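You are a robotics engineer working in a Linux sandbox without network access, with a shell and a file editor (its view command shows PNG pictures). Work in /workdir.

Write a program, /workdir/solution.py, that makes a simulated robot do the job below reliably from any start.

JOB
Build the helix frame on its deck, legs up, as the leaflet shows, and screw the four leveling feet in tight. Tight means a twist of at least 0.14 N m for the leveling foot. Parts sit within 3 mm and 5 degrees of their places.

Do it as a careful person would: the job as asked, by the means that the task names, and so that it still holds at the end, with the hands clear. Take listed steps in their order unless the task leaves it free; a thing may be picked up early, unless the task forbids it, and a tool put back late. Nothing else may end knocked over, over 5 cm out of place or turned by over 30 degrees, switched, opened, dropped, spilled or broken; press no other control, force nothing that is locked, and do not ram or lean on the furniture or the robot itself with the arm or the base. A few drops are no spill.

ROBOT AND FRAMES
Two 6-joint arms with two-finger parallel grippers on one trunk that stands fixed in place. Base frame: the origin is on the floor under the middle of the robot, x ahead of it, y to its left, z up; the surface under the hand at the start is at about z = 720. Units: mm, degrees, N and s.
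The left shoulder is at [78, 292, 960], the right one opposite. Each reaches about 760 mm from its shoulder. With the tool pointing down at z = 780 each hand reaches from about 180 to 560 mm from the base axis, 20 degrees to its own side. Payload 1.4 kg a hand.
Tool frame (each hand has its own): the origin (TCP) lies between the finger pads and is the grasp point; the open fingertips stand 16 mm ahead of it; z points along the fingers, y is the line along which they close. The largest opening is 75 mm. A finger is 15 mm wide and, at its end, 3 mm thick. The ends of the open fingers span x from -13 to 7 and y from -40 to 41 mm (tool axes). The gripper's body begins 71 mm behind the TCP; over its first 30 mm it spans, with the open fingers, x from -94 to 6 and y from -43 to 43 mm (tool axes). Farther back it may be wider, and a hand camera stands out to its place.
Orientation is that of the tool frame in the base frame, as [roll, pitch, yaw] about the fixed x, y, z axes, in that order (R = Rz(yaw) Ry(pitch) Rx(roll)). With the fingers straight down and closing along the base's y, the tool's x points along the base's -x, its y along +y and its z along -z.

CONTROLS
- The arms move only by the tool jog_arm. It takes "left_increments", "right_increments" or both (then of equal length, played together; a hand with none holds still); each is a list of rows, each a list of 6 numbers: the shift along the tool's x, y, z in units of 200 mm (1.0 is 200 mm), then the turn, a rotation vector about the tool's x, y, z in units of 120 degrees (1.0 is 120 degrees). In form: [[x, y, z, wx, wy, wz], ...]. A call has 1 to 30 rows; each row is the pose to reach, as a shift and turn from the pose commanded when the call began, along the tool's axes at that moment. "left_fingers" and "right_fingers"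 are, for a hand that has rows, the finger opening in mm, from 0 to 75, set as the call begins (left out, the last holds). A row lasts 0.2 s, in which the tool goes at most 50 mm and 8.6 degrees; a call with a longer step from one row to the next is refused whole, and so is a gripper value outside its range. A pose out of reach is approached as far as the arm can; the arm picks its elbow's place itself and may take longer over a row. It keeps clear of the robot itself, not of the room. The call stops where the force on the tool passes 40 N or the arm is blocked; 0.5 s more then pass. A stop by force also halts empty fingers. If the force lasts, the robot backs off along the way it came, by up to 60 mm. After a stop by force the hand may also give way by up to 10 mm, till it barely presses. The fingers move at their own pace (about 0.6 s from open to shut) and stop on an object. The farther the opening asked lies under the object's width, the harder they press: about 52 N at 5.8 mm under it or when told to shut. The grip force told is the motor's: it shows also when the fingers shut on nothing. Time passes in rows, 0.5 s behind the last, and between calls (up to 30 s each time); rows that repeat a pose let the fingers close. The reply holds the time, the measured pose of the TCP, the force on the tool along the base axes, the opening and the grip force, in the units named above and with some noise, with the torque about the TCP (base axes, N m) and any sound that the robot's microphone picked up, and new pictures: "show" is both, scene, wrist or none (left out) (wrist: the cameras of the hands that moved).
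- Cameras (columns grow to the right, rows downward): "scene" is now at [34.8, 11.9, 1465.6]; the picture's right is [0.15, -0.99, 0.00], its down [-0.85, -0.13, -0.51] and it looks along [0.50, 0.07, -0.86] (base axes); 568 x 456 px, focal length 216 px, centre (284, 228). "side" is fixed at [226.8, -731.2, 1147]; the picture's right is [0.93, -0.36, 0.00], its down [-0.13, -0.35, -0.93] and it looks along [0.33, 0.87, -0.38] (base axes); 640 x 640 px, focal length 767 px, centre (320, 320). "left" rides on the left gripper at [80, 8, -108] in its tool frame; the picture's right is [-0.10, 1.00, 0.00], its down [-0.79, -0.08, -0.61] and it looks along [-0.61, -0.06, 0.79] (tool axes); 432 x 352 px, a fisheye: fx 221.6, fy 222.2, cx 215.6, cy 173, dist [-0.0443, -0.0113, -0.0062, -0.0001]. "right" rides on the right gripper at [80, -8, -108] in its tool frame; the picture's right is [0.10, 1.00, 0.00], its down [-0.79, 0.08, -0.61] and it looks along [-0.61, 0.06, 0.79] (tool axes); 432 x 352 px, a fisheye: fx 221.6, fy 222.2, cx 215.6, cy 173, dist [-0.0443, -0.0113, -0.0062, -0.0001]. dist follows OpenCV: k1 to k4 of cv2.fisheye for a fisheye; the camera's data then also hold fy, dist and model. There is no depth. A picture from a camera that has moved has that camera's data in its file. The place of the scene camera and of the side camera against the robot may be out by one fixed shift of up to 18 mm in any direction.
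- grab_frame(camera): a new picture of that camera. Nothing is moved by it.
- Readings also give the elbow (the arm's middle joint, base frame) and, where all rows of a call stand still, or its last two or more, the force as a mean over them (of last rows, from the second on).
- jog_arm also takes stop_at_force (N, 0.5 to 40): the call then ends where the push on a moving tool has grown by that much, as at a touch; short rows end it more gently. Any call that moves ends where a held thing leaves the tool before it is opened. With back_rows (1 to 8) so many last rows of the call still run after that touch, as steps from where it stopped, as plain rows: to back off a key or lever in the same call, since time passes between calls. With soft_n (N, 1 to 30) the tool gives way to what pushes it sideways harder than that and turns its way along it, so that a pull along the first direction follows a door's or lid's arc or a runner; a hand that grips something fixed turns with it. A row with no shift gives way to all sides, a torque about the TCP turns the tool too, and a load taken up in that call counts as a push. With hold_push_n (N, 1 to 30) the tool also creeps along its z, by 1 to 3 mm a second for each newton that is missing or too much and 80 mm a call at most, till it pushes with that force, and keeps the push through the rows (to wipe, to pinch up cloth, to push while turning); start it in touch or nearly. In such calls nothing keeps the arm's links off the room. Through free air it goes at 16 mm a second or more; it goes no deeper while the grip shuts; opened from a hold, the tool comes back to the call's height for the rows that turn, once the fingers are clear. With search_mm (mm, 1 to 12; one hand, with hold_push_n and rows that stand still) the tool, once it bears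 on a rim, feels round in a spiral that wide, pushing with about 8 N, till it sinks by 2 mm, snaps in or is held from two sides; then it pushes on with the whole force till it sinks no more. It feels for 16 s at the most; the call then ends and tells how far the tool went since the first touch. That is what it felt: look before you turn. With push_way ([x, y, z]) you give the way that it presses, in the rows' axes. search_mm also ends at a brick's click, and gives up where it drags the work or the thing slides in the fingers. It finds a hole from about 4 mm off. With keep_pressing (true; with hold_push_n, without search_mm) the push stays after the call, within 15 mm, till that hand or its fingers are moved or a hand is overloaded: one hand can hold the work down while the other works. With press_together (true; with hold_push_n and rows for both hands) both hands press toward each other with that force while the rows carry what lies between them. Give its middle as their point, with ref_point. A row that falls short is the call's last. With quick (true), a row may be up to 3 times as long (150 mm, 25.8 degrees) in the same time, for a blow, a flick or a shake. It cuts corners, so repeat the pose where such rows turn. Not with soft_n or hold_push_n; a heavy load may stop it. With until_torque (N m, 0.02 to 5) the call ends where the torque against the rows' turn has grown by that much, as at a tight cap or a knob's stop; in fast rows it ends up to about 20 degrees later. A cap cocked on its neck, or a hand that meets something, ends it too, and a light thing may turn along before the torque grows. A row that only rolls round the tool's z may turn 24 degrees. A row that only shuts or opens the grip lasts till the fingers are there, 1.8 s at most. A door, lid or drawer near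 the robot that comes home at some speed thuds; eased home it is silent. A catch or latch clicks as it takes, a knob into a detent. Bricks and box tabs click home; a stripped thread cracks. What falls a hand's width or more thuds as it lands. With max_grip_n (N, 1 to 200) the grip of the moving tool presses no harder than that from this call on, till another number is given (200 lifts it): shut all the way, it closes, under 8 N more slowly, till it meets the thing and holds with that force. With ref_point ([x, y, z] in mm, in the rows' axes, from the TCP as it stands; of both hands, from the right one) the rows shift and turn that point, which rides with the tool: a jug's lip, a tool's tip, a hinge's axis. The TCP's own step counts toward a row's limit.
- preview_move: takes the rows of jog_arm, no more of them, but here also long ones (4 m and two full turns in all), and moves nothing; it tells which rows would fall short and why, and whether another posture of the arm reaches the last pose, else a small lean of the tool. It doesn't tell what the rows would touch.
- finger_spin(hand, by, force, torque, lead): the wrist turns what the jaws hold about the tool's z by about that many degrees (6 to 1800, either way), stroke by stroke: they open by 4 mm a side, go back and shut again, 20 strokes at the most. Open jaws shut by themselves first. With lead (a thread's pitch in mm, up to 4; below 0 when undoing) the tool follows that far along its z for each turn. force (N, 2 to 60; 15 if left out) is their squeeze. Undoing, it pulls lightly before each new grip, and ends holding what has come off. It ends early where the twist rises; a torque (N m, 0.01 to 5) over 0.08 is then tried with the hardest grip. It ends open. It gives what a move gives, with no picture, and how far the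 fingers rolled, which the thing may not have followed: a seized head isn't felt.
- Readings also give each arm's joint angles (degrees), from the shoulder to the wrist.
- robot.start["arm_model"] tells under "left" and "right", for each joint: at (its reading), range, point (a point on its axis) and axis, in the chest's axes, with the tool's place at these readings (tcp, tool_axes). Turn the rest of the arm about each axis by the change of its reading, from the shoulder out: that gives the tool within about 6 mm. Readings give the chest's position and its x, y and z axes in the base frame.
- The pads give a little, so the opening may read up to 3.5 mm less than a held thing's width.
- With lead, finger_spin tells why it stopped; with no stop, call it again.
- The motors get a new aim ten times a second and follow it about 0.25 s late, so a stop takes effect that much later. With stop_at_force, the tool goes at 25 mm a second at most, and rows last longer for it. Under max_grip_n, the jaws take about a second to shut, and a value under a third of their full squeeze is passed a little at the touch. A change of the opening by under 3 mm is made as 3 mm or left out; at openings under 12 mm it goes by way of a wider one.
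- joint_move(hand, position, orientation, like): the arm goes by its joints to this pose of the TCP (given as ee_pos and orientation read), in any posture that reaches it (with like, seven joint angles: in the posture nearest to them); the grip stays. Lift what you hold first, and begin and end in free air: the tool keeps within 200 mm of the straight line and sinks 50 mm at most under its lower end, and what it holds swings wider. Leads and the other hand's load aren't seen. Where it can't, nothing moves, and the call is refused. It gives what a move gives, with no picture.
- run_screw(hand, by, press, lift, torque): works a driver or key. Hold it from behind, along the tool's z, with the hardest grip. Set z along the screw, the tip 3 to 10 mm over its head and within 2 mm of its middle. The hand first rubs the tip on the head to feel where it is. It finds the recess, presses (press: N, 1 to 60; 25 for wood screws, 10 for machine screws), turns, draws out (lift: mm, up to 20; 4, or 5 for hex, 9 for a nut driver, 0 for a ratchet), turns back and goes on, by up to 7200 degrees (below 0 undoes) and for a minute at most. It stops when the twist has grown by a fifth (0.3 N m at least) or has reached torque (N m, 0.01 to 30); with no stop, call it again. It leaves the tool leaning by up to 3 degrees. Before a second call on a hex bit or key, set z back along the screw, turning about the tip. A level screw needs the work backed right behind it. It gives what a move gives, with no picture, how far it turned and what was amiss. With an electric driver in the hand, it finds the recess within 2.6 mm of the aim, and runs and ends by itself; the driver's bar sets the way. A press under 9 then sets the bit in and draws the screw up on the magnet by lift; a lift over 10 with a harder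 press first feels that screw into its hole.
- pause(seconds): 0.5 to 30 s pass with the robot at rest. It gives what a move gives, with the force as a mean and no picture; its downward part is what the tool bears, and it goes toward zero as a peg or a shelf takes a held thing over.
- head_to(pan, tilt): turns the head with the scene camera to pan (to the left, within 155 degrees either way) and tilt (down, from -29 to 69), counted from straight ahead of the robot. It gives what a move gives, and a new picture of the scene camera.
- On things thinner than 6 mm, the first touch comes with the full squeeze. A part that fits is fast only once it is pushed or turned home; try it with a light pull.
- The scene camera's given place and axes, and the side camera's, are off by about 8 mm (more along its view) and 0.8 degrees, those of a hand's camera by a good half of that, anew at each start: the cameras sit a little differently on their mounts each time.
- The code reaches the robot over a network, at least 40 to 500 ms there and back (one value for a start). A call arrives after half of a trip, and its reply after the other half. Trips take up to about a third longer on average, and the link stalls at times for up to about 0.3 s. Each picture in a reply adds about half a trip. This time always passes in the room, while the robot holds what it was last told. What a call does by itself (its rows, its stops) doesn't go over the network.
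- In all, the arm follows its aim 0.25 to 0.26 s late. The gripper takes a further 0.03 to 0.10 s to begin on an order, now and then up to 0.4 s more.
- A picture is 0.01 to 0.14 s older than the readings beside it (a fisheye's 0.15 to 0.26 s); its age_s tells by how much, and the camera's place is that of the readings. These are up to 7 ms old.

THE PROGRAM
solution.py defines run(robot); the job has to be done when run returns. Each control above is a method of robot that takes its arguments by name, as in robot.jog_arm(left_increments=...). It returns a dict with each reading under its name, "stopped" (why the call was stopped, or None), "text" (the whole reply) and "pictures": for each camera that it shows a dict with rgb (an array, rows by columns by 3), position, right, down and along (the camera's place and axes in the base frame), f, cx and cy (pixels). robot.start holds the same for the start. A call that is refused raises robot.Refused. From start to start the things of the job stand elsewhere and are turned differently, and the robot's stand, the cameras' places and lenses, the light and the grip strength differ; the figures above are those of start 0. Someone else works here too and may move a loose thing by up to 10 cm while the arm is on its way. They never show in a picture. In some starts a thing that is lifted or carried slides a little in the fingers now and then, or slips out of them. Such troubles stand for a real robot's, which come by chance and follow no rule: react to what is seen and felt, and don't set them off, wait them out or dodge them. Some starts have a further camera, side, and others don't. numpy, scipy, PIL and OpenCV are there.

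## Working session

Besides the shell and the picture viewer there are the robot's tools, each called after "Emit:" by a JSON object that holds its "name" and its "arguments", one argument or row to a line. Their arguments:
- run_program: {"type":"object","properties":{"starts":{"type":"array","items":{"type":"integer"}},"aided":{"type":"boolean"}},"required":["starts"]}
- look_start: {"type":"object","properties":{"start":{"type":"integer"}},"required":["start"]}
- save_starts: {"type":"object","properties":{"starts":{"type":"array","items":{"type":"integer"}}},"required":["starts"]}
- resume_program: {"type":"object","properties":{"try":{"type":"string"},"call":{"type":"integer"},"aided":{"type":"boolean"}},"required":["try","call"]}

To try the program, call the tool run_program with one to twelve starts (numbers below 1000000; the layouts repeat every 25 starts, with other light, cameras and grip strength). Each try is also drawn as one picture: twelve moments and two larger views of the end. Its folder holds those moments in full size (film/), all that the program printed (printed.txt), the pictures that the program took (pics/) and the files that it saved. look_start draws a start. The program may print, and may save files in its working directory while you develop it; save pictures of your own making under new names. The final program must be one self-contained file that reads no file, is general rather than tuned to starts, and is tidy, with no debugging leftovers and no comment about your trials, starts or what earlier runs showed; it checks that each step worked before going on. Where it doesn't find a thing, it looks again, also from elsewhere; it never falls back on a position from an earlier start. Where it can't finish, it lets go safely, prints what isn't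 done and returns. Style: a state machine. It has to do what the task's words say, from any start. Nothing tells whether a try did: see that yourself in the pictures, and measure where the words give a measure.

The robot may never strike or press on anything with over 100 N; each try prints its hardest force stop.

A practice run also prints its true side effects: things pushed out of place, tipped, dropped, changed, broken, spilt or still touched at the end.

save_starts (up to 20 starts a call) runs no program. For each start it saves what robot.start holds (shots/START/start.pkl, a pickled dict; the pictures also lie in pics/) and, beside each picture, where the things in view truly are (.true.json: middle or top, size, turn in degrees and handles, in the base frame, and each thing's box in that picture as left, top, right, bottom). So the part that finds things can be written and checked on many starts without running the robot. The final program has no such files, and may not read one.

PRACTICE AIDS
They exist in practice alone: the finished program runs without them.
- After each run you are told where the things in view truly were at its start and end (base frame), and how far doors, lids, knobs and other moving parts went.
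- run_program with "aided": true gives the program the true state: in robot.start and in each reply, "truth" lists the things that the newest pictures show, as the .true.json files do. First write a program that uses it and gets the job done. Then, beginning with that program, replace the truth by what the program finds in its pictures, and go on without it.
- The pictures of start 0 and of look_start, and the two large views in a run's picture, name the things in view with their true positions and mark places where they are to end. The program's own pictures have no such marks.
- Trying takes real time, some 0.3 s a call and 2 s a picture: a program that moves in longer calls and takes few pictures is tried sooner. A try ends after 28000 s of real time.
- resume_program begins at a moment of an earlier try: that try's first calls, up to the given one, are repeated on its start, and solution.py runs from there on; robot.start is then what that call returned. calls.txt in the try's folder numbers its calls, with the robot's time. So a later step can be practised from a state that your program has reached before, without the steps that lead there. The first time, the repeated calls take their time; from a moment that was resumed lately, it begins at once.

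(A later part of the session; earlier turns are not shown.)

```bash
cd /workdir/dev; cat src/65_plan.py
```

```text
# ---------------------------------------------------------------- how each kind of part is held and where it goes

class Kind:
    """Grasps are tool poses in the part's frame. Its places, seats and then stands for a while, are poses in the deck's."""

    def __init__(self, shape, grasps, seats, turns, lift, stands=()):
        grasps = [g for g in grasps if not within(carry(g[0], BODY_POINTS), shape.boxes, 10).any()]
        self.shape, self.seats, self.places, self.lift = shape, seats, [*seats, *stands], lift
        self.grasps, self.costs, self.widths, self.openings = (np.array(column) for column in zip(*grasps))
        self.turns = np.array([turn(z=angle) for angle in np.arange(turns) * 360 / turns])


def joist_grasps(length):
    """Grasps from the top, and for a fallen joist from the bottom and across its height."""
    spots = np.arange(20 - length / 2, length / 2 - 10, 10)
    cuts = [*CROSS_ROWS] if length > 300 else []
    tops = [(down((x, 0, -10), yaw, tilt), 0.05 * max(abs(x) - 25, 0) + 0.08 * abs(tilt), JOIST_WIDTH, 28)
            for x in spots for yaw in (0, 180) for tilt in range(-30, 41, 10) if all(abs(x - cut) > 14 for cut in cuts)]
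    fallen = [(shift(z=-20) @ turn(x=roll) @ down((x, 0, height), yaw, tilt), 3 + 0.04 * abs(x) + 0.1 * abs(tilt), width, width + 20)
              for roll, height, width in ((180, 10, JOIST_WIDTH), (90, 14.5, 40), (-90, 14.5, 40))
              for x in (-90, -25, 25, 90) for yaw in (0, 180) for tilt in (-15, 0, 15)]
    return tops + fallen


def leg_grasps():
    """Grasps from the top, and for a fallen leg from the side."""
    tops = [(down((0, 0, -22), yaw, tilt) @ shift(2, 0, -5), 0.04 * abs(tilt) + 0.002 * tilt ** 2, LEG_WIDTH, 46)
            for yaw in range(0, 360, 90) for tilt in range(-45, 61, 15)]
    fallen = [(turn(z=yaw) @ shift(z=z) @ turn(y=90) @ down((0, 0, 10), flip, tilt), 3 + 0.08 * abs(tilt), LEG_WIDTH, 46)
              for yaw in range(0, 360, 90) for z in (-60, -80) for flip in (0, 180) for tilt in (-20, 0, 20)]
    return tops + fallen


def head_grasp(yaw, tilt, depth=5.0):
    """A grasp of a foot's head, with the fingertips this far beyond its middle."""
    return down((0, 0, 0), yaw, tilt) @ shift(1.5, 0, depth - 16)


def stud_grasp(tilt):
    """A grasp of a foot's stud, with the fingertips just short of the head."""
    pose = down((0, 0, 0), 0, 180 + tilt) @ shift(1, 0, -11)
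    return shift(z=-HEAD / 2 - 3.5 - carry(pose, [(7, 0, 16), (-8, 0, 16)])[:, 2].max()) @ pose


def foot_grasps():
    """The same grasps of head and stud from each like turn. Those of no set width are rough: they serve only to move it."""
    heads = [(head_grasp(0, tilt), 0.07 * abs(tilt) + cramped, 2 * HEAD_RADIUS, opening)
             for tilt in range(-90, 91, 15) for opening, cramped in ((46, 0), (39, 4))]
    studs = [(stud_grasp(tilt), 0.02 * abs(tilt), 2 * STUD_RADIUS, 24) for tilt in range(-20, 101, 10)]
    rough = [(shift(z=-STUD / 2) @ turn(x=side) @ head_grasp(0, 0), 4, 0, 42) for side in (90, -90)]
    rough += [(head_grasp(0, tilt, depth), 5 - depth, 0, 42) for tilt in range(-180, 180, 30) for depth in (0, -4)]
    return [(turn(z=yaw) @ pose, *rest) for yaw in range(0, 360, 15) for pose, *rest in heads + studs + rough]


KINDS = {
    "long joist": Kind(LONG_JOIST, joist_grasps(320), [shift(0, y, FRAME_TOP) for y in LONG_ROWS], 2, 68,
                       [shift(0, y, FRAME_TOP + 7) for y in (-45, 45)]),
    "cross joist": Kind(CROSS_JOIST, joist_grasps(260), [planar(x, 0, FRAME_TOP, 90) for x in CROSS_ROWS], 2, 68,
                        [planar(x, y, FRAME_TOP + 40, 90) for x in (-67, 67) for y in (-16, 16)]),
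    "leg": Kind(LEG, leg_grasps(), [shift(x, y, DECK_TOP + LEG_HEIGHT) for x, y in POCKETS], 4, 60,
                [shift(x, y, DECK_TOP + LEG_HEIGHT) for x in (-50, 50) for y in (-45, 45)]),
    "foot": Kind(FOOT, foot_grasps(), [shift(x, y, DECK_TOP + LEG_HEIGHT + THREAD + HEAD / 2) for x, y in POCKETS], 24, 42),
}

# ---------------------------------------------------------------- planning

NEEDED, PLENTY = 6.0, 16.0  # room of a posture that will just do, and that leaves nothing to wish for
NEVER = -1000.0
STAND_OFF = 55.0  # how far a hand keeps back before it takes a part from the other
PARTING = 11.0  # how far the giving hand then opens
APART = 50.0  # the gap that the arms keep between them
SPOTS = np.dstack([GRID, np.full(GRID.shape[:2], TABLE)])[::5, ::5].reshape(-1, 3)


def hand_blocks(opening):
    """Boxes, in the tool's frame, that hold the gripper with its camera while it lets go of something this wide."""
    blocks = [box((-94, 6), span(0, 96), (-105, -68)), box((-80, -8), span(0, 72), (-260, -105)),
              box((66, 110), span(0, 52), (-135, -95)), box((0, 70), span(0, 20), (-126, -106))]
    levels = np.unique(FINGER_POINTS[:, 2])
    for low, high in zip(levels, levels[1:]):
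        layer = FINGER_POINTS[(FINGER_POINTS[:, 2] >= low) & (FINGER_POINTS[:, 2] <= high)]
        blocks.append(box(layer[:, 0], span(0, opening + PARTING + 2 * layer[:, 1].max()), (low, high)))
    return np.array(blocks)


def spread_out(spots, ranks, apart, count):
    """The best of these spots that keep apart from each other."""
    chosen = []
    for spot in spots[np.argsort(-ranks)]:
        if len(chosen) < count and all(norm(spot - rival) > apart for rival in chosen):
            chosen.append(spot)
    return chosen


def weaker(first, second):
    """The score of two steps, one after the other."""
    return np.minimum(first, second) + 0.01 * (first + second)


class Route:
    """One way to bring a part nearer to its seat: who takes it and how, whether it is passed on, and where it stops.

    It may stop in another seat or on a stand; with no stop it is laid down in an open spot, to be taken anew.
    """

    def __init__(self, score, part, seat, hand=None, grasp=None, stop=None, passed=False):
        self.score, self.part, self.seat, self.hand, self.grasp = score, part, seat, hand, grasp
        self.stop, self.passed = stop, passed


class Planner:
    """Chooses hands, grasps and ways from what the world model holds."""

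    def __init__(self, world):
        self.world, self.fences, self.edge = world, [], None

    def relief(self, without=()):
        world = self.world
        return Relief([block for item in world.items if item not in without and item.parent not in HANDS and not item.lost
                       for block in carry(world.pose(item), item.shape.blocks)] + self.fences)

    def ease(self, hand, tools, openings, relief, lift, needed=NEEDED):
        """A score for working at each of these tool poses, having come straight down by lift."""
        room = np.minimum(self.world.room(hand, tools), self.world.room(hand, shift(z=lift) @ tools) + 3)
        openings, scores = np.broadcast_to(openings, room.shape), np.full(room.shape, NEVER)
        tips = hand_points(0)[:, 2] > -25
        for opening in np.unique(openings):
            tried = (room > needed) & (openings == opening)
            if tried.any():
                points = carry_all(tools[tried], hand_points(opening))
                free = (relief.above(points[:, tips], 2).min(1) > 2) & (relief.above(points[:, ~tips], 6).min(1) > 7)
                snug = sum(relief.above(points, margin).min(1) < 2 for margin in (6, 12))
                scores[tried] = np.where(free, np.minimum(room[tried], PLENTY) - 2 * snug, NEVER)
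        return scores

    def takes(self, hand, kind, pose, relief):
        """For each grasp, the score of taking a part that has this pose."""
        return self.ease(hand, pose @ kind.grasps, kind.openings, relief, kind.lift) - kind.costs

    def _puts(self, hand, kind, place, relief, grasps, widths, needed):
        tools = (self.world.frame("deck") @ kind.places[place] @ kind.turns)[:, None] @ grasps
        scores = self.ease(hand, tools, widths + 16, relief, kind.lift, needed)
        return scores - 0.2 * np.clip(45 - self.world.spare(hand, tools), 0, 45)  # a stretched arm is less exact

    def puts(self, hand, kind, place, relief):
        """For each grasp, the score of putting a part in one of its places."""
        scores, exact = np.full(len(kind.grasps), NEVER), kind.widths > 0
        scores[exact] = self._puts(hand, kind, place, relief, kind.grasps[exact], kind.widths[exact], NEEDED).max(0)
        return scores - kind.costs

    def puts_held(self, part, place, relief):
        """For each like turn, the score of putting a held part in one of its places."""
        return self._puts(part.parent, KINDS[part.kind], place, relief, inv(part.pose)[None], part.width, 2.0)[:, 0]

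    def routes(self, parts, seats):
        """The best route for each of these like parts to each of these seats."""
        name, around = parts[0].kind, self.relief(parts)
        kind, world = KINDS[name], self.world
        stops = range(len(kind.seats), len(kind.places)) or world.free_seats(name)
        puts = functools.lru_cache(None)(lambda hand, place: self.puts(hand, kind, place, around))

        @functools.lru_cache(None)
        def onward(stop, seat):
            start = world.frame("deck") @ kind.places[stop]
            return max(weaker(self.takes(hand, kind, start, around), puts(hand, seat)).max() for hand in HANDS)

        @functools.lru_cache(None)
        def takes(part, hand):
            if part.parent in HANDS:
                return np.array([PLENTY if part.parent == hand else NEVER])
            return self.takes(hand, kind, world.pose(part), self.relief([part])) - part.shunned

        @functools.lru_cache(None)
        def first_step(part, hand, place, passed):
            held = part.parent == hand
            if takes(part, hand).max() < NEVER / 2:
                return NEVER, None
            if passed:
                holds = (inv(part.pose)[None], [part.width]) if held else (kind.grasps, kind.widths)
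                return next(self.pairs(kind, *holds, takes(part, hand), puts(other(hand), place)), (NEVER, None))[:2]
            if held:
                return self.puts_held(part, place, around).max() + 5, None
            scores = weaker(takes(part, hand), puts(hand, place))
            return scores.max(), scores.argmax()

        found = {}
        for part, seat in itertools.product(parts, seats):
            hand = max(HANDS, key=lambda side: takes(part, side).max())
            scores = takes(part, hand)
            best = Route(scores.max() - (30 if name == "foot" else 60), part, seat, hand, scores.argmax())
            for passed, stop, hand in itertools.product((False, True), [seat, *stops], HANDS):
                toll = 12 * passed + 10 * (stop != seat) + 12 * part.failures[passed]
                if best.score < PLENTY - toll and (stop == seat or best.score < onward(stop, seat) - toll):
                    score, grasp = first_step(part, hand, stop, passed)
                    score = (score if stop == seat else weaker(score, onward(stop, seat))) - toll
                    if score > best.score:
                        best = Route(score, part, seat, hand, grasp, stop, passed)
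            found[part, seat] = best
        return found

    def next_route(self, parts, seats):
        """Shares the seats out among the parts, and gives the hardest route; those that bode ill wait till last."""
        found = self.routes(parts, seats)
        count = min(len(parts), len(seats))
        shares = [[found[pair] for pair in zip(some, order)]
                  for some in itertools.combinations(parts, count) for order in itertools.permutations(seats, count)]
        best = max(shares, key=lambda routes: sum(max(route.score, -100) for route in routes))
        return min((route for route in best if route.score > NEVER / 2), default=None,
                   key=lambda route: (route.stop is None or np.max(route.part.shunned) > 9, route.score))

    @staticmethod
    def pairs(kind, grasps, widths, gives, gets):
        """Yields, best first, the score of giving and receiving grasps that leave each other alone, and these two."""
        givers = np.flatnonzero((gives > NEVER / 2) & (np.array(widths) > 0))
        getters, balls = np.flatnonzero(gets > NEVER / 2), HAND_BALLS[[1, 2, 4, 5, 6, 7]]
        if not len(givers) or not len(getters):
            return
        middles = [carry_all(poses, balls[:, :3]).reshape(-1, 3) for poses in (grasps[givers], kind.grasps[getters])]
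        gaps = distance.cdist(*middles).reshape(len(givers), len(balls), len(getters), -1) - balls[:, 3, None, None] - balls[:, 3]
        scores = np.where(gaps.min((1, 3)) > 15, weaker(gives[givers, None], gets[getters]), NEVER)
        sight = np.linspace(CAMERA - 30 * EZ, (0, 0, 10), 10)[:-2]
        for at in np.argsort(-scores, axis=None)[:600]:
            i, j = np.unravel_index(at, scores.shape)
            giver, getter = givers[i], getters[j]
            own = np.vstack([hand_points(kind.openings[getter]), hand_points(kind.widths[getter]), sight])
            points, blocks = carry(inv(grasps[giver]) @ kind.grasps[getter], own), hand_blocks(widths[giver])
            if scores[i, j] > NEVER / 2 and not within(points[own[:, 2] > -5], blocks, 2).any() \
                    and not within(points[own[:, 2] <= -5], blocks, 12).any():
                yield scores[i, j], giver, getter

    def meeting(self, part, stop):
        """A pose of the giving tool in the air, and a grasp by which the other hand can take the part there for its stop."""
        world, kind, relief, giver = self.world, KINDS[part.kind], self.relief(), part.parent
        taker, rng = other(giver), np.random.default_rng(part.failures[True])
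        pairs = list(self.pairs(kind, inv(part.pose)[None], [part.width], np.array([PLENTY]), self.puts(taker, kind, stop, relief)))
        if not pairs:
            return None, None
        merits, _, grasps = (np.array(column) for column in zip(*pairs))
        picks, tools = rng.integers(len(pairs), size=12000), np.tile(np.eye(4), (12000, 1, 1))
        tools[:, :3, :3] = Rotation.from_quat(rng.normal(size=(12000, 4))).as_matrix()
        tools[:, :3, 3] = rng.uniform((280, -100, 900), (480, 100, 1040), (12000, 3))
        for scale in (1.0, 0.6, 0.3, 0.0):
            takers = tools @ part.pose @ kind.grasps[grasps[picks]]
            room = np.min([world.room(hand, poses @ shift(z=-back))
                           for hand, poses in ((giver, tools), (taker, takers)) for back in (0, STAND_OFF)], 0)
            likings = 0.6 * merits[picks] - 2 * (tools + takers)[:, 2, 2] - 0.01 * tools[:, 2, 3]
            few = np.argsort(-np.minimum(room, PLENTY) - likings)[:400]
            gaps, limbs = world.gaps(giver, tools[few], takers[few]), len(LIMB_BALLS)
            apart = np.minimum(gaps[:, :limbs].min((1, 2)), gaps[..., :limbs].min((1, 2)))
            points = [carry_all(tools[few] @ part.pose, part.shape.skin), *(carry_all(t[few], hand_points(50)) for t in (tools, takers))]
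            clear = relief.above(np.hstack(points), 16).min(1)
            room = np.min([room[few], NEEDED + (apart - APART) / 3, NEEDED + (clear - 30) / 2], 0)
            order = np.argsort(-np.minimum(room, PLENTY) - likings[few] - 20 * (room > NEEDED))[:60]
            picks, tools = np.repeat(picks[few[order]], 40), np.repeat(tools[few[order]], 40, axis=0)
            noise = rng.normal(size=(2, len(tools), 3)) * scale * (np.arange(len(tools)) % 40 > 0)[:, None]
            tools[:, :3, :3] = Rotation.from_rotvec(0.2 * noise[0]).as_matrix() @ tools[:, :3, :3]
            tools[:, :3, 3] += 25 * noise[1]
        return (tools[0], grasps[picks[0]]) if room[order[0]] > NEEDED else (None, None)

    def clearing(self, part):
        """A pose in an open spot at which the held part can be laid down, as low and as upright as may be."""
        hand, relief, opening = part.parent, self.relief(), part.width + 16
        spots = SPOTS[SPOTS[:, 0] > self.edge + 70]
        rank = np.minimum(self.world.room(hand, np.array([down(spot + 30 * EZ) for spot in spots])), 20)
        rank += 6 * sum(relief.above(spots, margin) > -height for margin, height in ((30, 10), (50, 25), (70, 25)))
        tools = np.array([down(spot + 300 * EZ, yaw, tilt) for spot in spread_out(spots, rank, 50, 8)
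                          for yaw in range(0, 360, 30) for tilt in range(-30, 46, 15)])
        tools[:, 2, 3] -= np.minimum(relief.above(carry_all(tools @ part.pose, part.shape.skin)).min(1) - 1,
                                     relief.above(carry_all(tools, hand_points(opening)), 2).min(1) - 3)
        poses = tools @ part.pose
        scores = self.ease(hand, tools, opening, relief, KINDS[part.kind].lift) + 10 * poses[:, 2, 2] - 0.3 * poses[:, 2, 3]
        return poses[scores.argmax()]

    def stroke(self, foot):
        """The hand, tilt and yaws, in clockwise order, of the best stroke for turning a foot."""
        centre, relief = shift(*self.world.pose(foot)[:3, 3]), self.relief([foot])
        yaws, best = np.arange(360, -360, -5.0), (NEVER, None, 0, [])
        for hand, tilt in itertools.product(HANDS, (0, 12, 24, 36, 48)):
            tools = centre @ np.array([head_grasp(yaw, tilt, 2.0) for yaw in yaws[:72]])
            labels, count = ndimage.label(np.tile(self.ease(hand, tools, 48, relief, 30), 2) > NEEDED + 1)
            if count:
                run = yaws[labels == np.bincount(labels)[1:].argmax() + 1]
                best = max(best, (min(len(run) * 5, 200) - 2.0 * tilt, hand, tilt, run), key=lambda entry: entry[0])
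        return best[1:]

    def vantage(self, hand, point, far, favour, rivals):
        """A tool pose from which the hand's camera sees a point past the other arm, or None. favour rates lines of sight."""
        world, relief = self.world, self.relief()
        ahead = math.degrees(math.atan2(*(point - world.chains[hand].base)[1::-1]))
        options = np.array(list(itertools.product((0, 40, 90), range(-150, 151, 15), range(-30, 81, 10))))
        tools = np.array([down(point, ahead + yaw, tilt) @ shift(*(far + back) * np.array([0.24, 0, -0.97]) - CAMERA)
                          for back, yaw, tilt in options])
        room = world.room(hand, tools)
        usable = (room > 2) & (relief.above(carry_all(tools, hand_points(75)), 16).min(1) > 25)
        for rival in rivals:
            usable[usable] = world.gaps(hand, tools[usable], rival).min((1, 2)) > APART
        eyes, (middles, radii) = carry_all(tools, CAMERA[None])[:, 0], world.balls(other(hand), rivals[-1])
        bulky = radii > 30
        hidden = (np.linalg.norm(np.linspace(point, eyes, 12)[..., None, :] - middles[bulky], axis=-1) < radii[bulky]).any((0, 2))
        scores = np.minimum(room, 12) - abs(options) @ (0.05, 0.025, 0.05) + favour(lengthen(eyes - point))
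        scores -= 15 * (hidden | ~relief.shows(eyes, point))
        return tools[np.where(usable, scores, NEVER).argmax()] if usable.any() else None

    def way(self, hand, goal, opening):
        """Joint angles that lead to a tool pose over the things on the table and past the other arm."""
        world, relief, start, held = self.world, self.relief(), self.world.tool(hand), self.world.held(hand)

        def raised(pose, level):
            inward = unit(np.r_[world.chains[hand].base[:2] - pose[:2, 3], 0])
            tries = np.array([shift(*(inward * step + EZ * (level - pose[2, 3]))) @ pose for step in range(0, 160, 20)])
            return tries[np.minimum(world.room(hand, tries), NEEDED).argmax()]

        points = np.vstack([hand_points(opening), *([carry(held.pose, held.shape.skin)] if held else [])])
        top, best = max(start[2, 3], goal[2, 3]), (np.inf, None)
        detours = [[], *([raised(pose, top + rise) for pose in (start, goal)] for rise in (0, 35, 80, 130, 190))]
        detours += [[goal @ shift(z=-90)], [start @ shift(z=-90)]]
        for vias in detours:
            if all(world.room(hand, via) > 0 for via in vias):
                stops = [world.angles[hand]] + [world.readings(hand, pose) for pose in (*vias, goal)]
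                path = np.vstack([np.linspace(a, b, 2 + int(abs(b - a).max() / 3.5)) for a, b in zip(stops, stops[1:])])
                tools = np.array([world.tool(hand, angles) for angles in path])
                clear = np.minimum(relief.above(carry_all(tools, points), 16).min(1),
                                   world.gaps(hand, tools, world.tool(other(hand))).min((1, 2)) - 15)
                cost = (np.clip(22 - clear, 0, 60) ** 2).sum() + len(path)
                best = min(best, (cost, stops[1:]), key=lambda entry: entry[0])
                if clear.min() > 22:
                    break
        return best[1]

    def pull(self):
        """The shift, first aside and then back, that brings the deck nearer yet leaves it well on the table."""
        world = self.world
        deck = world.frame("deck")
        rim = carry(deck, DECK.skin[DECK.skin[:, 2] == 0])
        others = cKDTree(np.vstack([carry(world.pose(item), item.shape.skin)[:, :2] for item in world.items
                                    if item.parent != "deck" and not item.lost]))
        nearest = max(self.edge + 105, 245 + abs(deck[0, :2] * (135, 105)).max())
        best = (0.0, np.zeros(3))
        for length, side in itertools.product(np.arange(deck[0, 3] - nearest, 15, -10), range(-40, 41, 4)):
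            gaps = [others.query((rim + (-back, side, 0))[:, :2])[0].min() for back in np.linspace(0, length, 12)]
            if min(gaps) > 2.5:
                best = max(best, (length + 3 * min(min(gaps), 14) - 0.6 * abs(side), np.array([-length, side, 0.0])),
                           key=lambda entry: entry[0])
        return best[1]
```

```bash
cd /workdir/dev; cat src/10_geom.py src/20_shape.py src/25_parts.py
```

```text
import collections
import functools
import itertools
import math

import cv2
import numpy as np
from scipy import ndimage
from scipy.spatial import cKDTree, distance
from scipy.spatial.transform import Rotation

# ---------------------------------------------------------------- geometry

EX, EY, EZ = np.eye(3)


def rot(vector):
    """Rotation matrix of a rotation vector given in degrees."""
    return cv2.Rodrigues(np.radians(np.asarray(vector, float)))[0]


def rotvec(matrix):
    """Rotation vector, in degrees, of a rotation matrix."""
    m = matrix
    v = np.array([m[2, 1] - m[1, 2], m[0, 2] - m[2, 0], m[1, 0] - m[0, 1]]) / 2
    sine, cosine = norm(v), (np.trace(m) - 1) / 2
    if sine < 1e-6:
        return np.degrees(v if cosine > 0 else cv2.Rodrigues(np.ascontiguousarray(m))[0].ravel())
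    return v / sine * math.degrees(math.atan2(sine, cosine))


def from_euler(angles):
    return rot(angles[2] * EZ) @ rot(angles[1] * EY) @ rot(angles[0] * EX)


def to_euler(m):
    return np.degrees([math.atan2(m[2, 1], m[2, 2]), -math.asin(np.clip(m[2, 0], -1, 1)), math.atan2(m[1, 0], m[0, 0])])


def norm(v):
    return math.sqrt(float(np.dot(v, v)))


def unit(v):
    return np.asarray(v, float) / (norm(v) + 1e-12)


def rigid(matrix=None, place=(0, 0, 0)):
    pose = np.eye(4)
    if matrix is not None:
        pose[:3, :3] = matrix
    pose[:3, 3] = place
    return pose


def shift(x=0.0, y=0.0, z=0.0):
    return rigid(None, (x, y, z))


def turn(x=0.0, y=0.0, z=0.0):
    return rigid(rot((x, y, z)))


def planar(x, y, z, yaw):
    return rigid(rot((0, 0, yaw)), (x, y, z))


def twist(six):
    return rigid(rot(six[3:6]), six[:3])


def inv(pose):
    return rigid(pose[:3, :3].T, -pose[:3, :3].T @ pose[:3, 3])


def carry(pose, points):
    return np.asarray(points, float) @ pose[:3, :3].T + pose[:3, 3]


def gap(start, goal):
    """Shift and turn from one pose to another, along the axes that both are given in."""
    return np.r_[goal[:3, 3] - start[:3, 3], rotvec(goal[:3, :3] @ start[:3, :3].T)]


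def nudge(pose, six):
    """The pose shifted, and turned about its own origin, along the outer axes."""
    return rigid(rot(six[3:6]) @ pose[:3, :3], pose[:3, 3] + six[:3])


def between(start, goal, share):
    return nudge(start, gap(start, goal) * share)


def yaw_of(pose):
    return math.degrees(math.atan2(pose[1, 0], pose[0, 0]))


def wrap(angle, period=360.0):
    return (angle + period / 2) % period - period / 2


def carry_all(poses, points):
    """The points under each of many poses."""
    return points @ np.swapaxes(poses[..., :3, :3], -1, -2) + poses[..., None, :3, 3]


def aligned(pose, axis):
    """The pose, turned the shortest way till its z lies along axis."""
    hinge = np.cross(pose[:3, 2], axis)
    angle = math.degrees(math.atan2(norm(hinge), pose[:3, 2] @ axis))
    return nudge(pose, np.r_[0, 0, 0, (unit(hinge) if norm(hinge) > 1e-6 else pose[:3, 0]) * angle])


def down(place, yaw=0.0, tilt=0.0):
    """A tool pose with the fingers pointing down, tilted about their closing line."""
    return rigid(rot((0, 0, yaw)) @ rot((0, 180 - tilt, 0)), place)


def square_up(matrix):
    u, _, vt = np.linalg.svd(np.asarray(matrix, float))
    return u @ vt
# ---------------------------------------------------------------- shapes

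ORANGE = (0.8, 0.0, -0.6)  # colour directions in which a top face stands out
LIGHT = (0.45, 0.8, 0.4)


def box(x, y, z):
    return [[min(x), min(y), min(z)], [max(x), max(y), max(z)]]


def corners(block):
    return np.array(list(itertools.product(*np.transpose(block))), float)


def span(middle, size):
    return middle - size / 2, middle + size / 2


def within(points, boxes, margin=0.0):
    if not len(boxes):
        return np.zeros(len(points), bool)
    p = points[:, None]
    return ((p > boxes[:, 0] - margin) & (p < boxes[:, 1] + margin)).all(2).any(1)


class Shape:
    """A body made of boxes less holes, with points spread along its outer edges."""

    black = False

    def __init__(self, boxes, holes=(), step=4.0, tint=LIGHT, keep=None, extras=()):
        self.boxes = np.array(boxes, float).reshape(-1, 2, 3)
        self.blocks = np.array([corners(block) for block in [*boxes, *extras]])
        self.holes = np.array(holes, float).reshape(-1, 2, 3)
        found = [np.zeros((0, 12))]
        for low, high in [*self.boxes, *self.holes]:
            for axis in range(3):
                found += self._edges_along(low, high, axis, step)
        rows = np.unique(np.vstack(found).round(3), axis=0)
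        if keep is not None:
            rows = rows[keep(rows[:, :3], rows[:, 3:6], rows[:, 6:9])]
        self.points, self.along, self.face, self.flank = (rows[:, i:i + 3] for i in (0, 3, 6, 9))
        self.tint = np.broadcast_to(tint(self.points) if callable(tint) else tint, self.points.shape)
        self.signed, self.flat = self.face[:, 2] > 0.5, np.zeros(len(rows), bool)
        self.whole = self
        self.skin = np.vstack([np.linspace(a, b, 2 + int(norm(b - a) / 15)) for block in self.blocks
                               for a, b in itertools.combinations(block, 2) if (a != b).sum() == 1])

    def add_ring(self, radius, tint):
        """Adds the rim of a round mark in the middle of the level z = 0."""
        angles = np.arange(0, 2 * math.pi, 1.6 / radius)
        outward = np.c_[np.cos(angles), np.sin(angles), 0 * angles]
        ring = dict(points=radius * outward, along=np.cross(EZ, outward), face=EZ, flank=outward, tint=tint)
        for name, rows in ring.items():
            setattr(self, name, np.vstack([getattr(self, name), np.broadcast_to(rows, outward.shape)]))
        self.signed, self.flat = np.r_[self.signed, angles >= 0], np.r_[self.flat, angles >= 0]

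    def solid(self, points):
        return within(points, self.boxes) & ~within(points, self.holes)

    def _edges_along(self, low, high, axis, step):
        """Rows of point, direction and the normals of both faces; a top face comes first."""
        a, b = [i for i in (2, 1, 0) if i != axis]
        eye = np.eye(3)
        length = high[axis] - low[axis]
        count = max(1, round(length / step))
        signs = list(itertools.product((1, -1), repeat=2))
        out = []
        for at_a, at_b in itertools.product((low[a], high[a]), (low[b], high[b])):
            p = np.zeros((count, 3))
            p[:, axis] = low[axis] + (np.arange(count) + 0.5) * length / count
            p[:, a], p[:, b] = at_a, at_b
            filled = np.array([self.solid(p + 0.05 * (i * eye[a] + j * eye[b])) for i, j in signs])
            for (i, j), here in zip(signs, filled):
                q = p[here & (filled.sum(0) == 1)]
                out.append(np.hstack([q, np.tile([*eye[axis], *(-i * eye[a]), *(-j * eye[b])], (len(q), 1))]))
        return out

    def hides(self, eye, points):
        """Which points lie behind this body as seen from eye, all in its own frame."""
        ray = points - eye
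        reach = np.linalg.norm(ray, axis=1)
        ray = ray / reach[:, None]
        ray[abs(ray) < 1e-9] = 1e-9

        def crossing(boxes, grow):
            t0 = (boxes[:, 0] - grow - eye) / ray[:, None]
            t1 = (boxes[:, 1] + grow - eye) / ray[:, None]
            return np.minimum(t0, t1).max(2), np.maximum(t0, t1).min(2)

        enter, leave = crossing(self.boxes, -0.1)
        leave = np.minimum(leave, reach[:, None] - 0.5)
        hit = (enter < leave) & (leave > 0)
        if len(self.holes):
            h_in, h_out = crossing(self.holes, 0.1)
            hit &= ~((h_in[:, None] <= enter[..., None]) & (h_out[:, None] >= leave[..., None])).any(2)
        return hit.any(1)


class Outline:
    """Edge points given one by one: each on the rim of a face, with the flank pointing off it."""

    def __init__(self, points, along, face, flank, tint, black=False):
        self.points = np.asarray(points, float)
        self.along, self.face, self.flank, self.tint = (
            np.broadcast_to(np.asarray(a, float), self.points.shape) for a in (along, face, flank, tint))
        self.signed, self.flat = np.ones(len(self.points), bool), np.zeros(len(self.points), bool)
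        self.black = black

    @staticmethod
    def hides(eye, points):
        return np.zeros(len(points), bool)
# ---------------------------------------------------------------- the parts of the kit

TABLE = 720.0
DECK_TOP = 9.0
FRAME_TOP = DECK_TOP + 40
LONG_ROWS, CROSS_ROWS = (-105.0, 0.0, 105.0), (-135.0, 0.0, 135.0)
POCKETS = [(x, y) for x in (-118.0, 118.0) for y in (-88.0, 88.0)]
LEG_HEIGHT, LEG_WIDTH = 100.0, 24.0
JOIST_WIDTH = 9.0
RACK_FLOOR = 6.0
HEAD, HEAD_RADIUS, STUD, STUD_RADIUS = 13.5, 15.0, 12.0, 4.0  # a foot's origin is the middle of its head
THREAD = 5.0  # how high a foot stands over its seat before it is turned


def top_edges(points, along, face):
    return face[:, 2] > 0.5


def make_deck():
    boxes = [box(span(0, 330), span(0, 270), (0, DECK_TOP))]
    for i, j in itertools.product((1, -1), repeat=2):
        boxes += [box((i * 96.5, i * 105.5), (j * 66.5, j * 99), (DECK_TOP, 41)),
                  box((i * 105.5, i * 129), (j * 66.5, j * 75.5), (DECK_TOP, 41))]
    slots = [box(span(x, 30.4), span(y, 9.3), (-1, DECK_TOP + 0.01)) for x in (-60, 60) for y in LONG_ROWS]
    return Shape(boxes, slots, 3.0, lambda p: np.where(p[:, 2:] < 20, ORANGE, (0, 0.6, 0.8)), top_edges)


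def make_joist(long):
    """A joist along x, with the origin in the middle of its top. Among other wood only its top shows well."""
    thick = span(0, JOIST_WIDTH)
    if long:
        boxes = [box(span(0, 320), thick, (-40, 0))] + [box(span(x, 30), thick, (-47, -40)) for x in (-60, 60)]
        notches = [box(span(x, 9.6), (-6, 6), (-20, 1)) for x in CROSS_ROWS]
    else:
        boxes = [box(span(0, 260), thick, (-40, 0))]
        notches = [box(span(x, 9.6), (-6, 6), (-41, -20)) for x in LONG_ROWS]
    joist = Shape(boxes, notches, 3.0, keep=lambda points, along, face: points[:, 2] > -0.1)
    joist.whole = Shape(boxes, notches, 3.0)
    return joist


def make_leg():
    """A leg with the origin in the middle of its top, where a grey insert with a dark hole sits."""
    leg = Shape([box(span(0, LEG_WIDTH), span(0, LEG_WIDTH), (-LEG_HEIGHT, 0))], step=2.5)
    leg.signed[:] = False
    leg.add_ring(9.2, (-0.6, 0, 0.8))
    leg.add_ring(4.15, np.negative(LIGHT))
    return leg


DECK, LEG = make_deck(), make_leg()
LONG_JOIST, CROSS_JOIST = make_joist(True), make_joist(False)
FOOT = Shape([box(span(0, a), span(0, b), span(0, HEAD)) for a, b in ((30, 12), (23, 23), (12, 30))]
             + [box(span(0, 2 * STUD_RADIUS), span(0, 2 * STUD_RADIUS), (-HEAD / 2 - STUD, 0))],
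             keep=lambda p, along, face: np.zeros(len(p), bool))
JOIST_RACK = Shape([box(span(0, 340), span(0, 250), (0, RACK_FLOOR))], step=5.0, tint=ORANGE, keep=top_edges,
                   extras=[box(span(x, 20), span(0, 250), (0, 28)) for x in (-90, 90)])
LEG_RACK = Shape([box(span(0, 280), span(0, 200), (0, RACK_FLOOR)),
                  box(span(0, 260), span(-50, 50), (RACK_FLOOR, 22)),
                  box(span(0, 260), span(50, 24), (RACK_FLOOR, 22))],
                 step=4.0, tint=lambda p: np.where(p[:, 2:] < 10, ORANGE, LIGHT), keep=top_edges)
JOIST_BERTHS = [("long joist" if i < 3 else "cross joist", shift(0, 42 * i - 105, 55)) for i in range(6)]
LEG_BERTHS = [shift(x, -50, RACK_FLOOR + LEG_HEIGHT) for x in (-105, -35, 35, 105)]

# ---------------------------------------------------------------- the gripper

FINGER_Z = [-52, -45, -30, -15, -10, -5, 5, 14]
FINGER_THICKNESS = [23.85, 21.3, 15.0, 8.65, 7.0, 6.2, 4.4, 2.75]
FINGER_FRONT = 6.5


def make_finger(side):
    """What the hand's camera sees of a finger's outline, with the pad at y = 0."""
    z = np.arange(13.5, -52, -1.5)
    outer = np.c_[z * 0 + FINGER_FRONT, side * np.interp(z, FINGER_Z, FINGER_THICKNESS), z]
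    back = np.linspace((-12.7, 0, 6), (-27.8, 0, -16), 22)
    tip = np.linspace((FINGER_FRONT, side * 0.6, 14.6), (FINGER_FRONT, side * 1.4, 14.6), 3)
    lines = [(outer, EX, side * EY), (back, -side * EY, (-0.82, 0, 0.57)), (tip, EX, EZ)]
    along = np.vstack([np.gradient(line, axis=0) for line, _, _ in lines])
    face, flank = (np.vstack([np.tile(entry[i], (len(entry[0]), 1)) for entry in lines]) for i in (1, 2))
    along /= np.linalg.norm(along, axis=1)[:, None]
    return Outline(np.vstack([outer, back, tip]), along, face, flank, (-0.7, -0.55, -0.4), black=True)


FINGERS = {side: make_finger(side) for side in (1, -1)}


def make_hand_points():
    """Points on the surface of one finger (pad at y = 0, outer side toward +y) and of the body."""
    z = np.array([16, 12, 7, 2, -4, -10, -17, -24, -31, -38, -44, -50, -60, -70])
    back = np.interp(z, [-70, -60, -48, -42, -30, -16, 6, 16], [-55, -102, -102, -80, -55, -33, -15, -8])
    thick = np.interp(z, FINGER_Z, FINGER_THICKNESS)
    finger = [(x, y, h) for h, b, t in zip(z, back, thick)
              for x in np.linspace(7, b, 2 + int((7 - b) / 10)) for y in np.linspace(0, t, 2 + int(t / 10))]
    body = [(x, y, h) for x in np.linspace(-94, 6, 6) for y in np.linspace(-46, 46, 6) for h in (-71, -100)]
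    camera = [(x, y, h) for x in (72, 90, 108) for y in (-24, 0, 24) for h in (-98, -132)]
    stalk = [(x, 0, -116) for x in (10, 30, 50)]
    wrist = [(-44 + 32 * math.cos(a), 32 * math.sin(a), h) for a in np.arange(8) * math.pi / 4
             for h in (-125, -155, -190)]
    return np.array(finger, float), np.array(body + camera + stalk + wrist, float)


FINGER_POINTS, BODY_POINTS = make_hand_points()
HAND_CORNERS = np.array([(x, side * y, z) for side in (1, -1) for x, y, z in (
    (7, 28, 16), (-10, 28, 16), (7, 48, -50), (-102, 48, -48), (-94, 46, -100), (108, 24, -98), (108, 24, -132))], float)
CAMERA = np.array([80.0, 0, -108])
HAND_BALLS = np.array([(-44, 0, -190, 38), (-44, 0, -140, 38), (90, 0, -115, 32), (35, 0, -116, 18),  # middle and radius
                       *((x, y, -80, 36) for x in (-68, -18) for y in (-22, 22)), (-45, 0, -42, 38), (-5, 0, -8, 26)], float)
LIMB_BALLS = np.array([*((1 - t, t, 0) for t in np.linspace(0, 1, 6)), (0, 0, 1)])  # shares of elbow, hinge and wrist
LIMB_RADIUS = 45.0


def hand_points(opening):
    finger = FINGER_POINTS + (0, opening / 2, 0)
    return np.vstack([finger, finger * (1, -1, 1), BODY_POINTS])


def mask_hand(view, tool, opening):
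    """Takes the hand that carries the camera out of the usable part of its picture."""
    mask = np.zeros(view.usable.shape, np.uint8)
    finger = FINGER_POINTS + (0, opening / 2, 0)
    body = np.array([(x, y, z) for x in (8, -94) for y in np.linspace(-52, 52, 5) for z in (-64, -150)])
    for points in (finger, finger * (1, -1, 1), body):
        pixels = view.pixels(carry(tool, points))
        cv2.fillConvexPoly(mask, cv2.convexHull(np.rint(pixels).astype(np.int32)), 1)
    view.open = view.inside & (cv2.dilate(mask, np.ones((5, 5), np.uint8)) == 0)
    view.usable = view.usable & view.open


def mask_arm(view, joints, tool, opening):
    """Takes an arm that stands between the camera and the table out of the usable part of a picture."""
    limbs = np.vstack([np.linspace(a, b, 12) for a, b in zip(joints[:4], joints[1:5])])
    hand = carry(tool, hand_points(opening))
    points = carry(inv(view.pose), np.vstack([limbs, hand]))
    radii = np.r_[np.full(len(limbs), 50), np.where(hand_points(opening)[:, 2] > -65, 5, 14)]
    mask = np.zeros(view.usable.shape, np.uint8)
    depths = points[:, 2] if view.dist is None else np.linalg.norm(points, axis=1) * (points[:, 2] > 0)
    for depth, pixel, radius in zip(depths, view.project(points), radii):
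        if depth > 30:
            cv2.circle(mask, tuple(int(v) for v in pixel), math.ceil(view.focal[0] * radius / depth), 1, -1)
    view.usable, view.open = view.usable & (mask == 0), view.open & (mask == 0)
```

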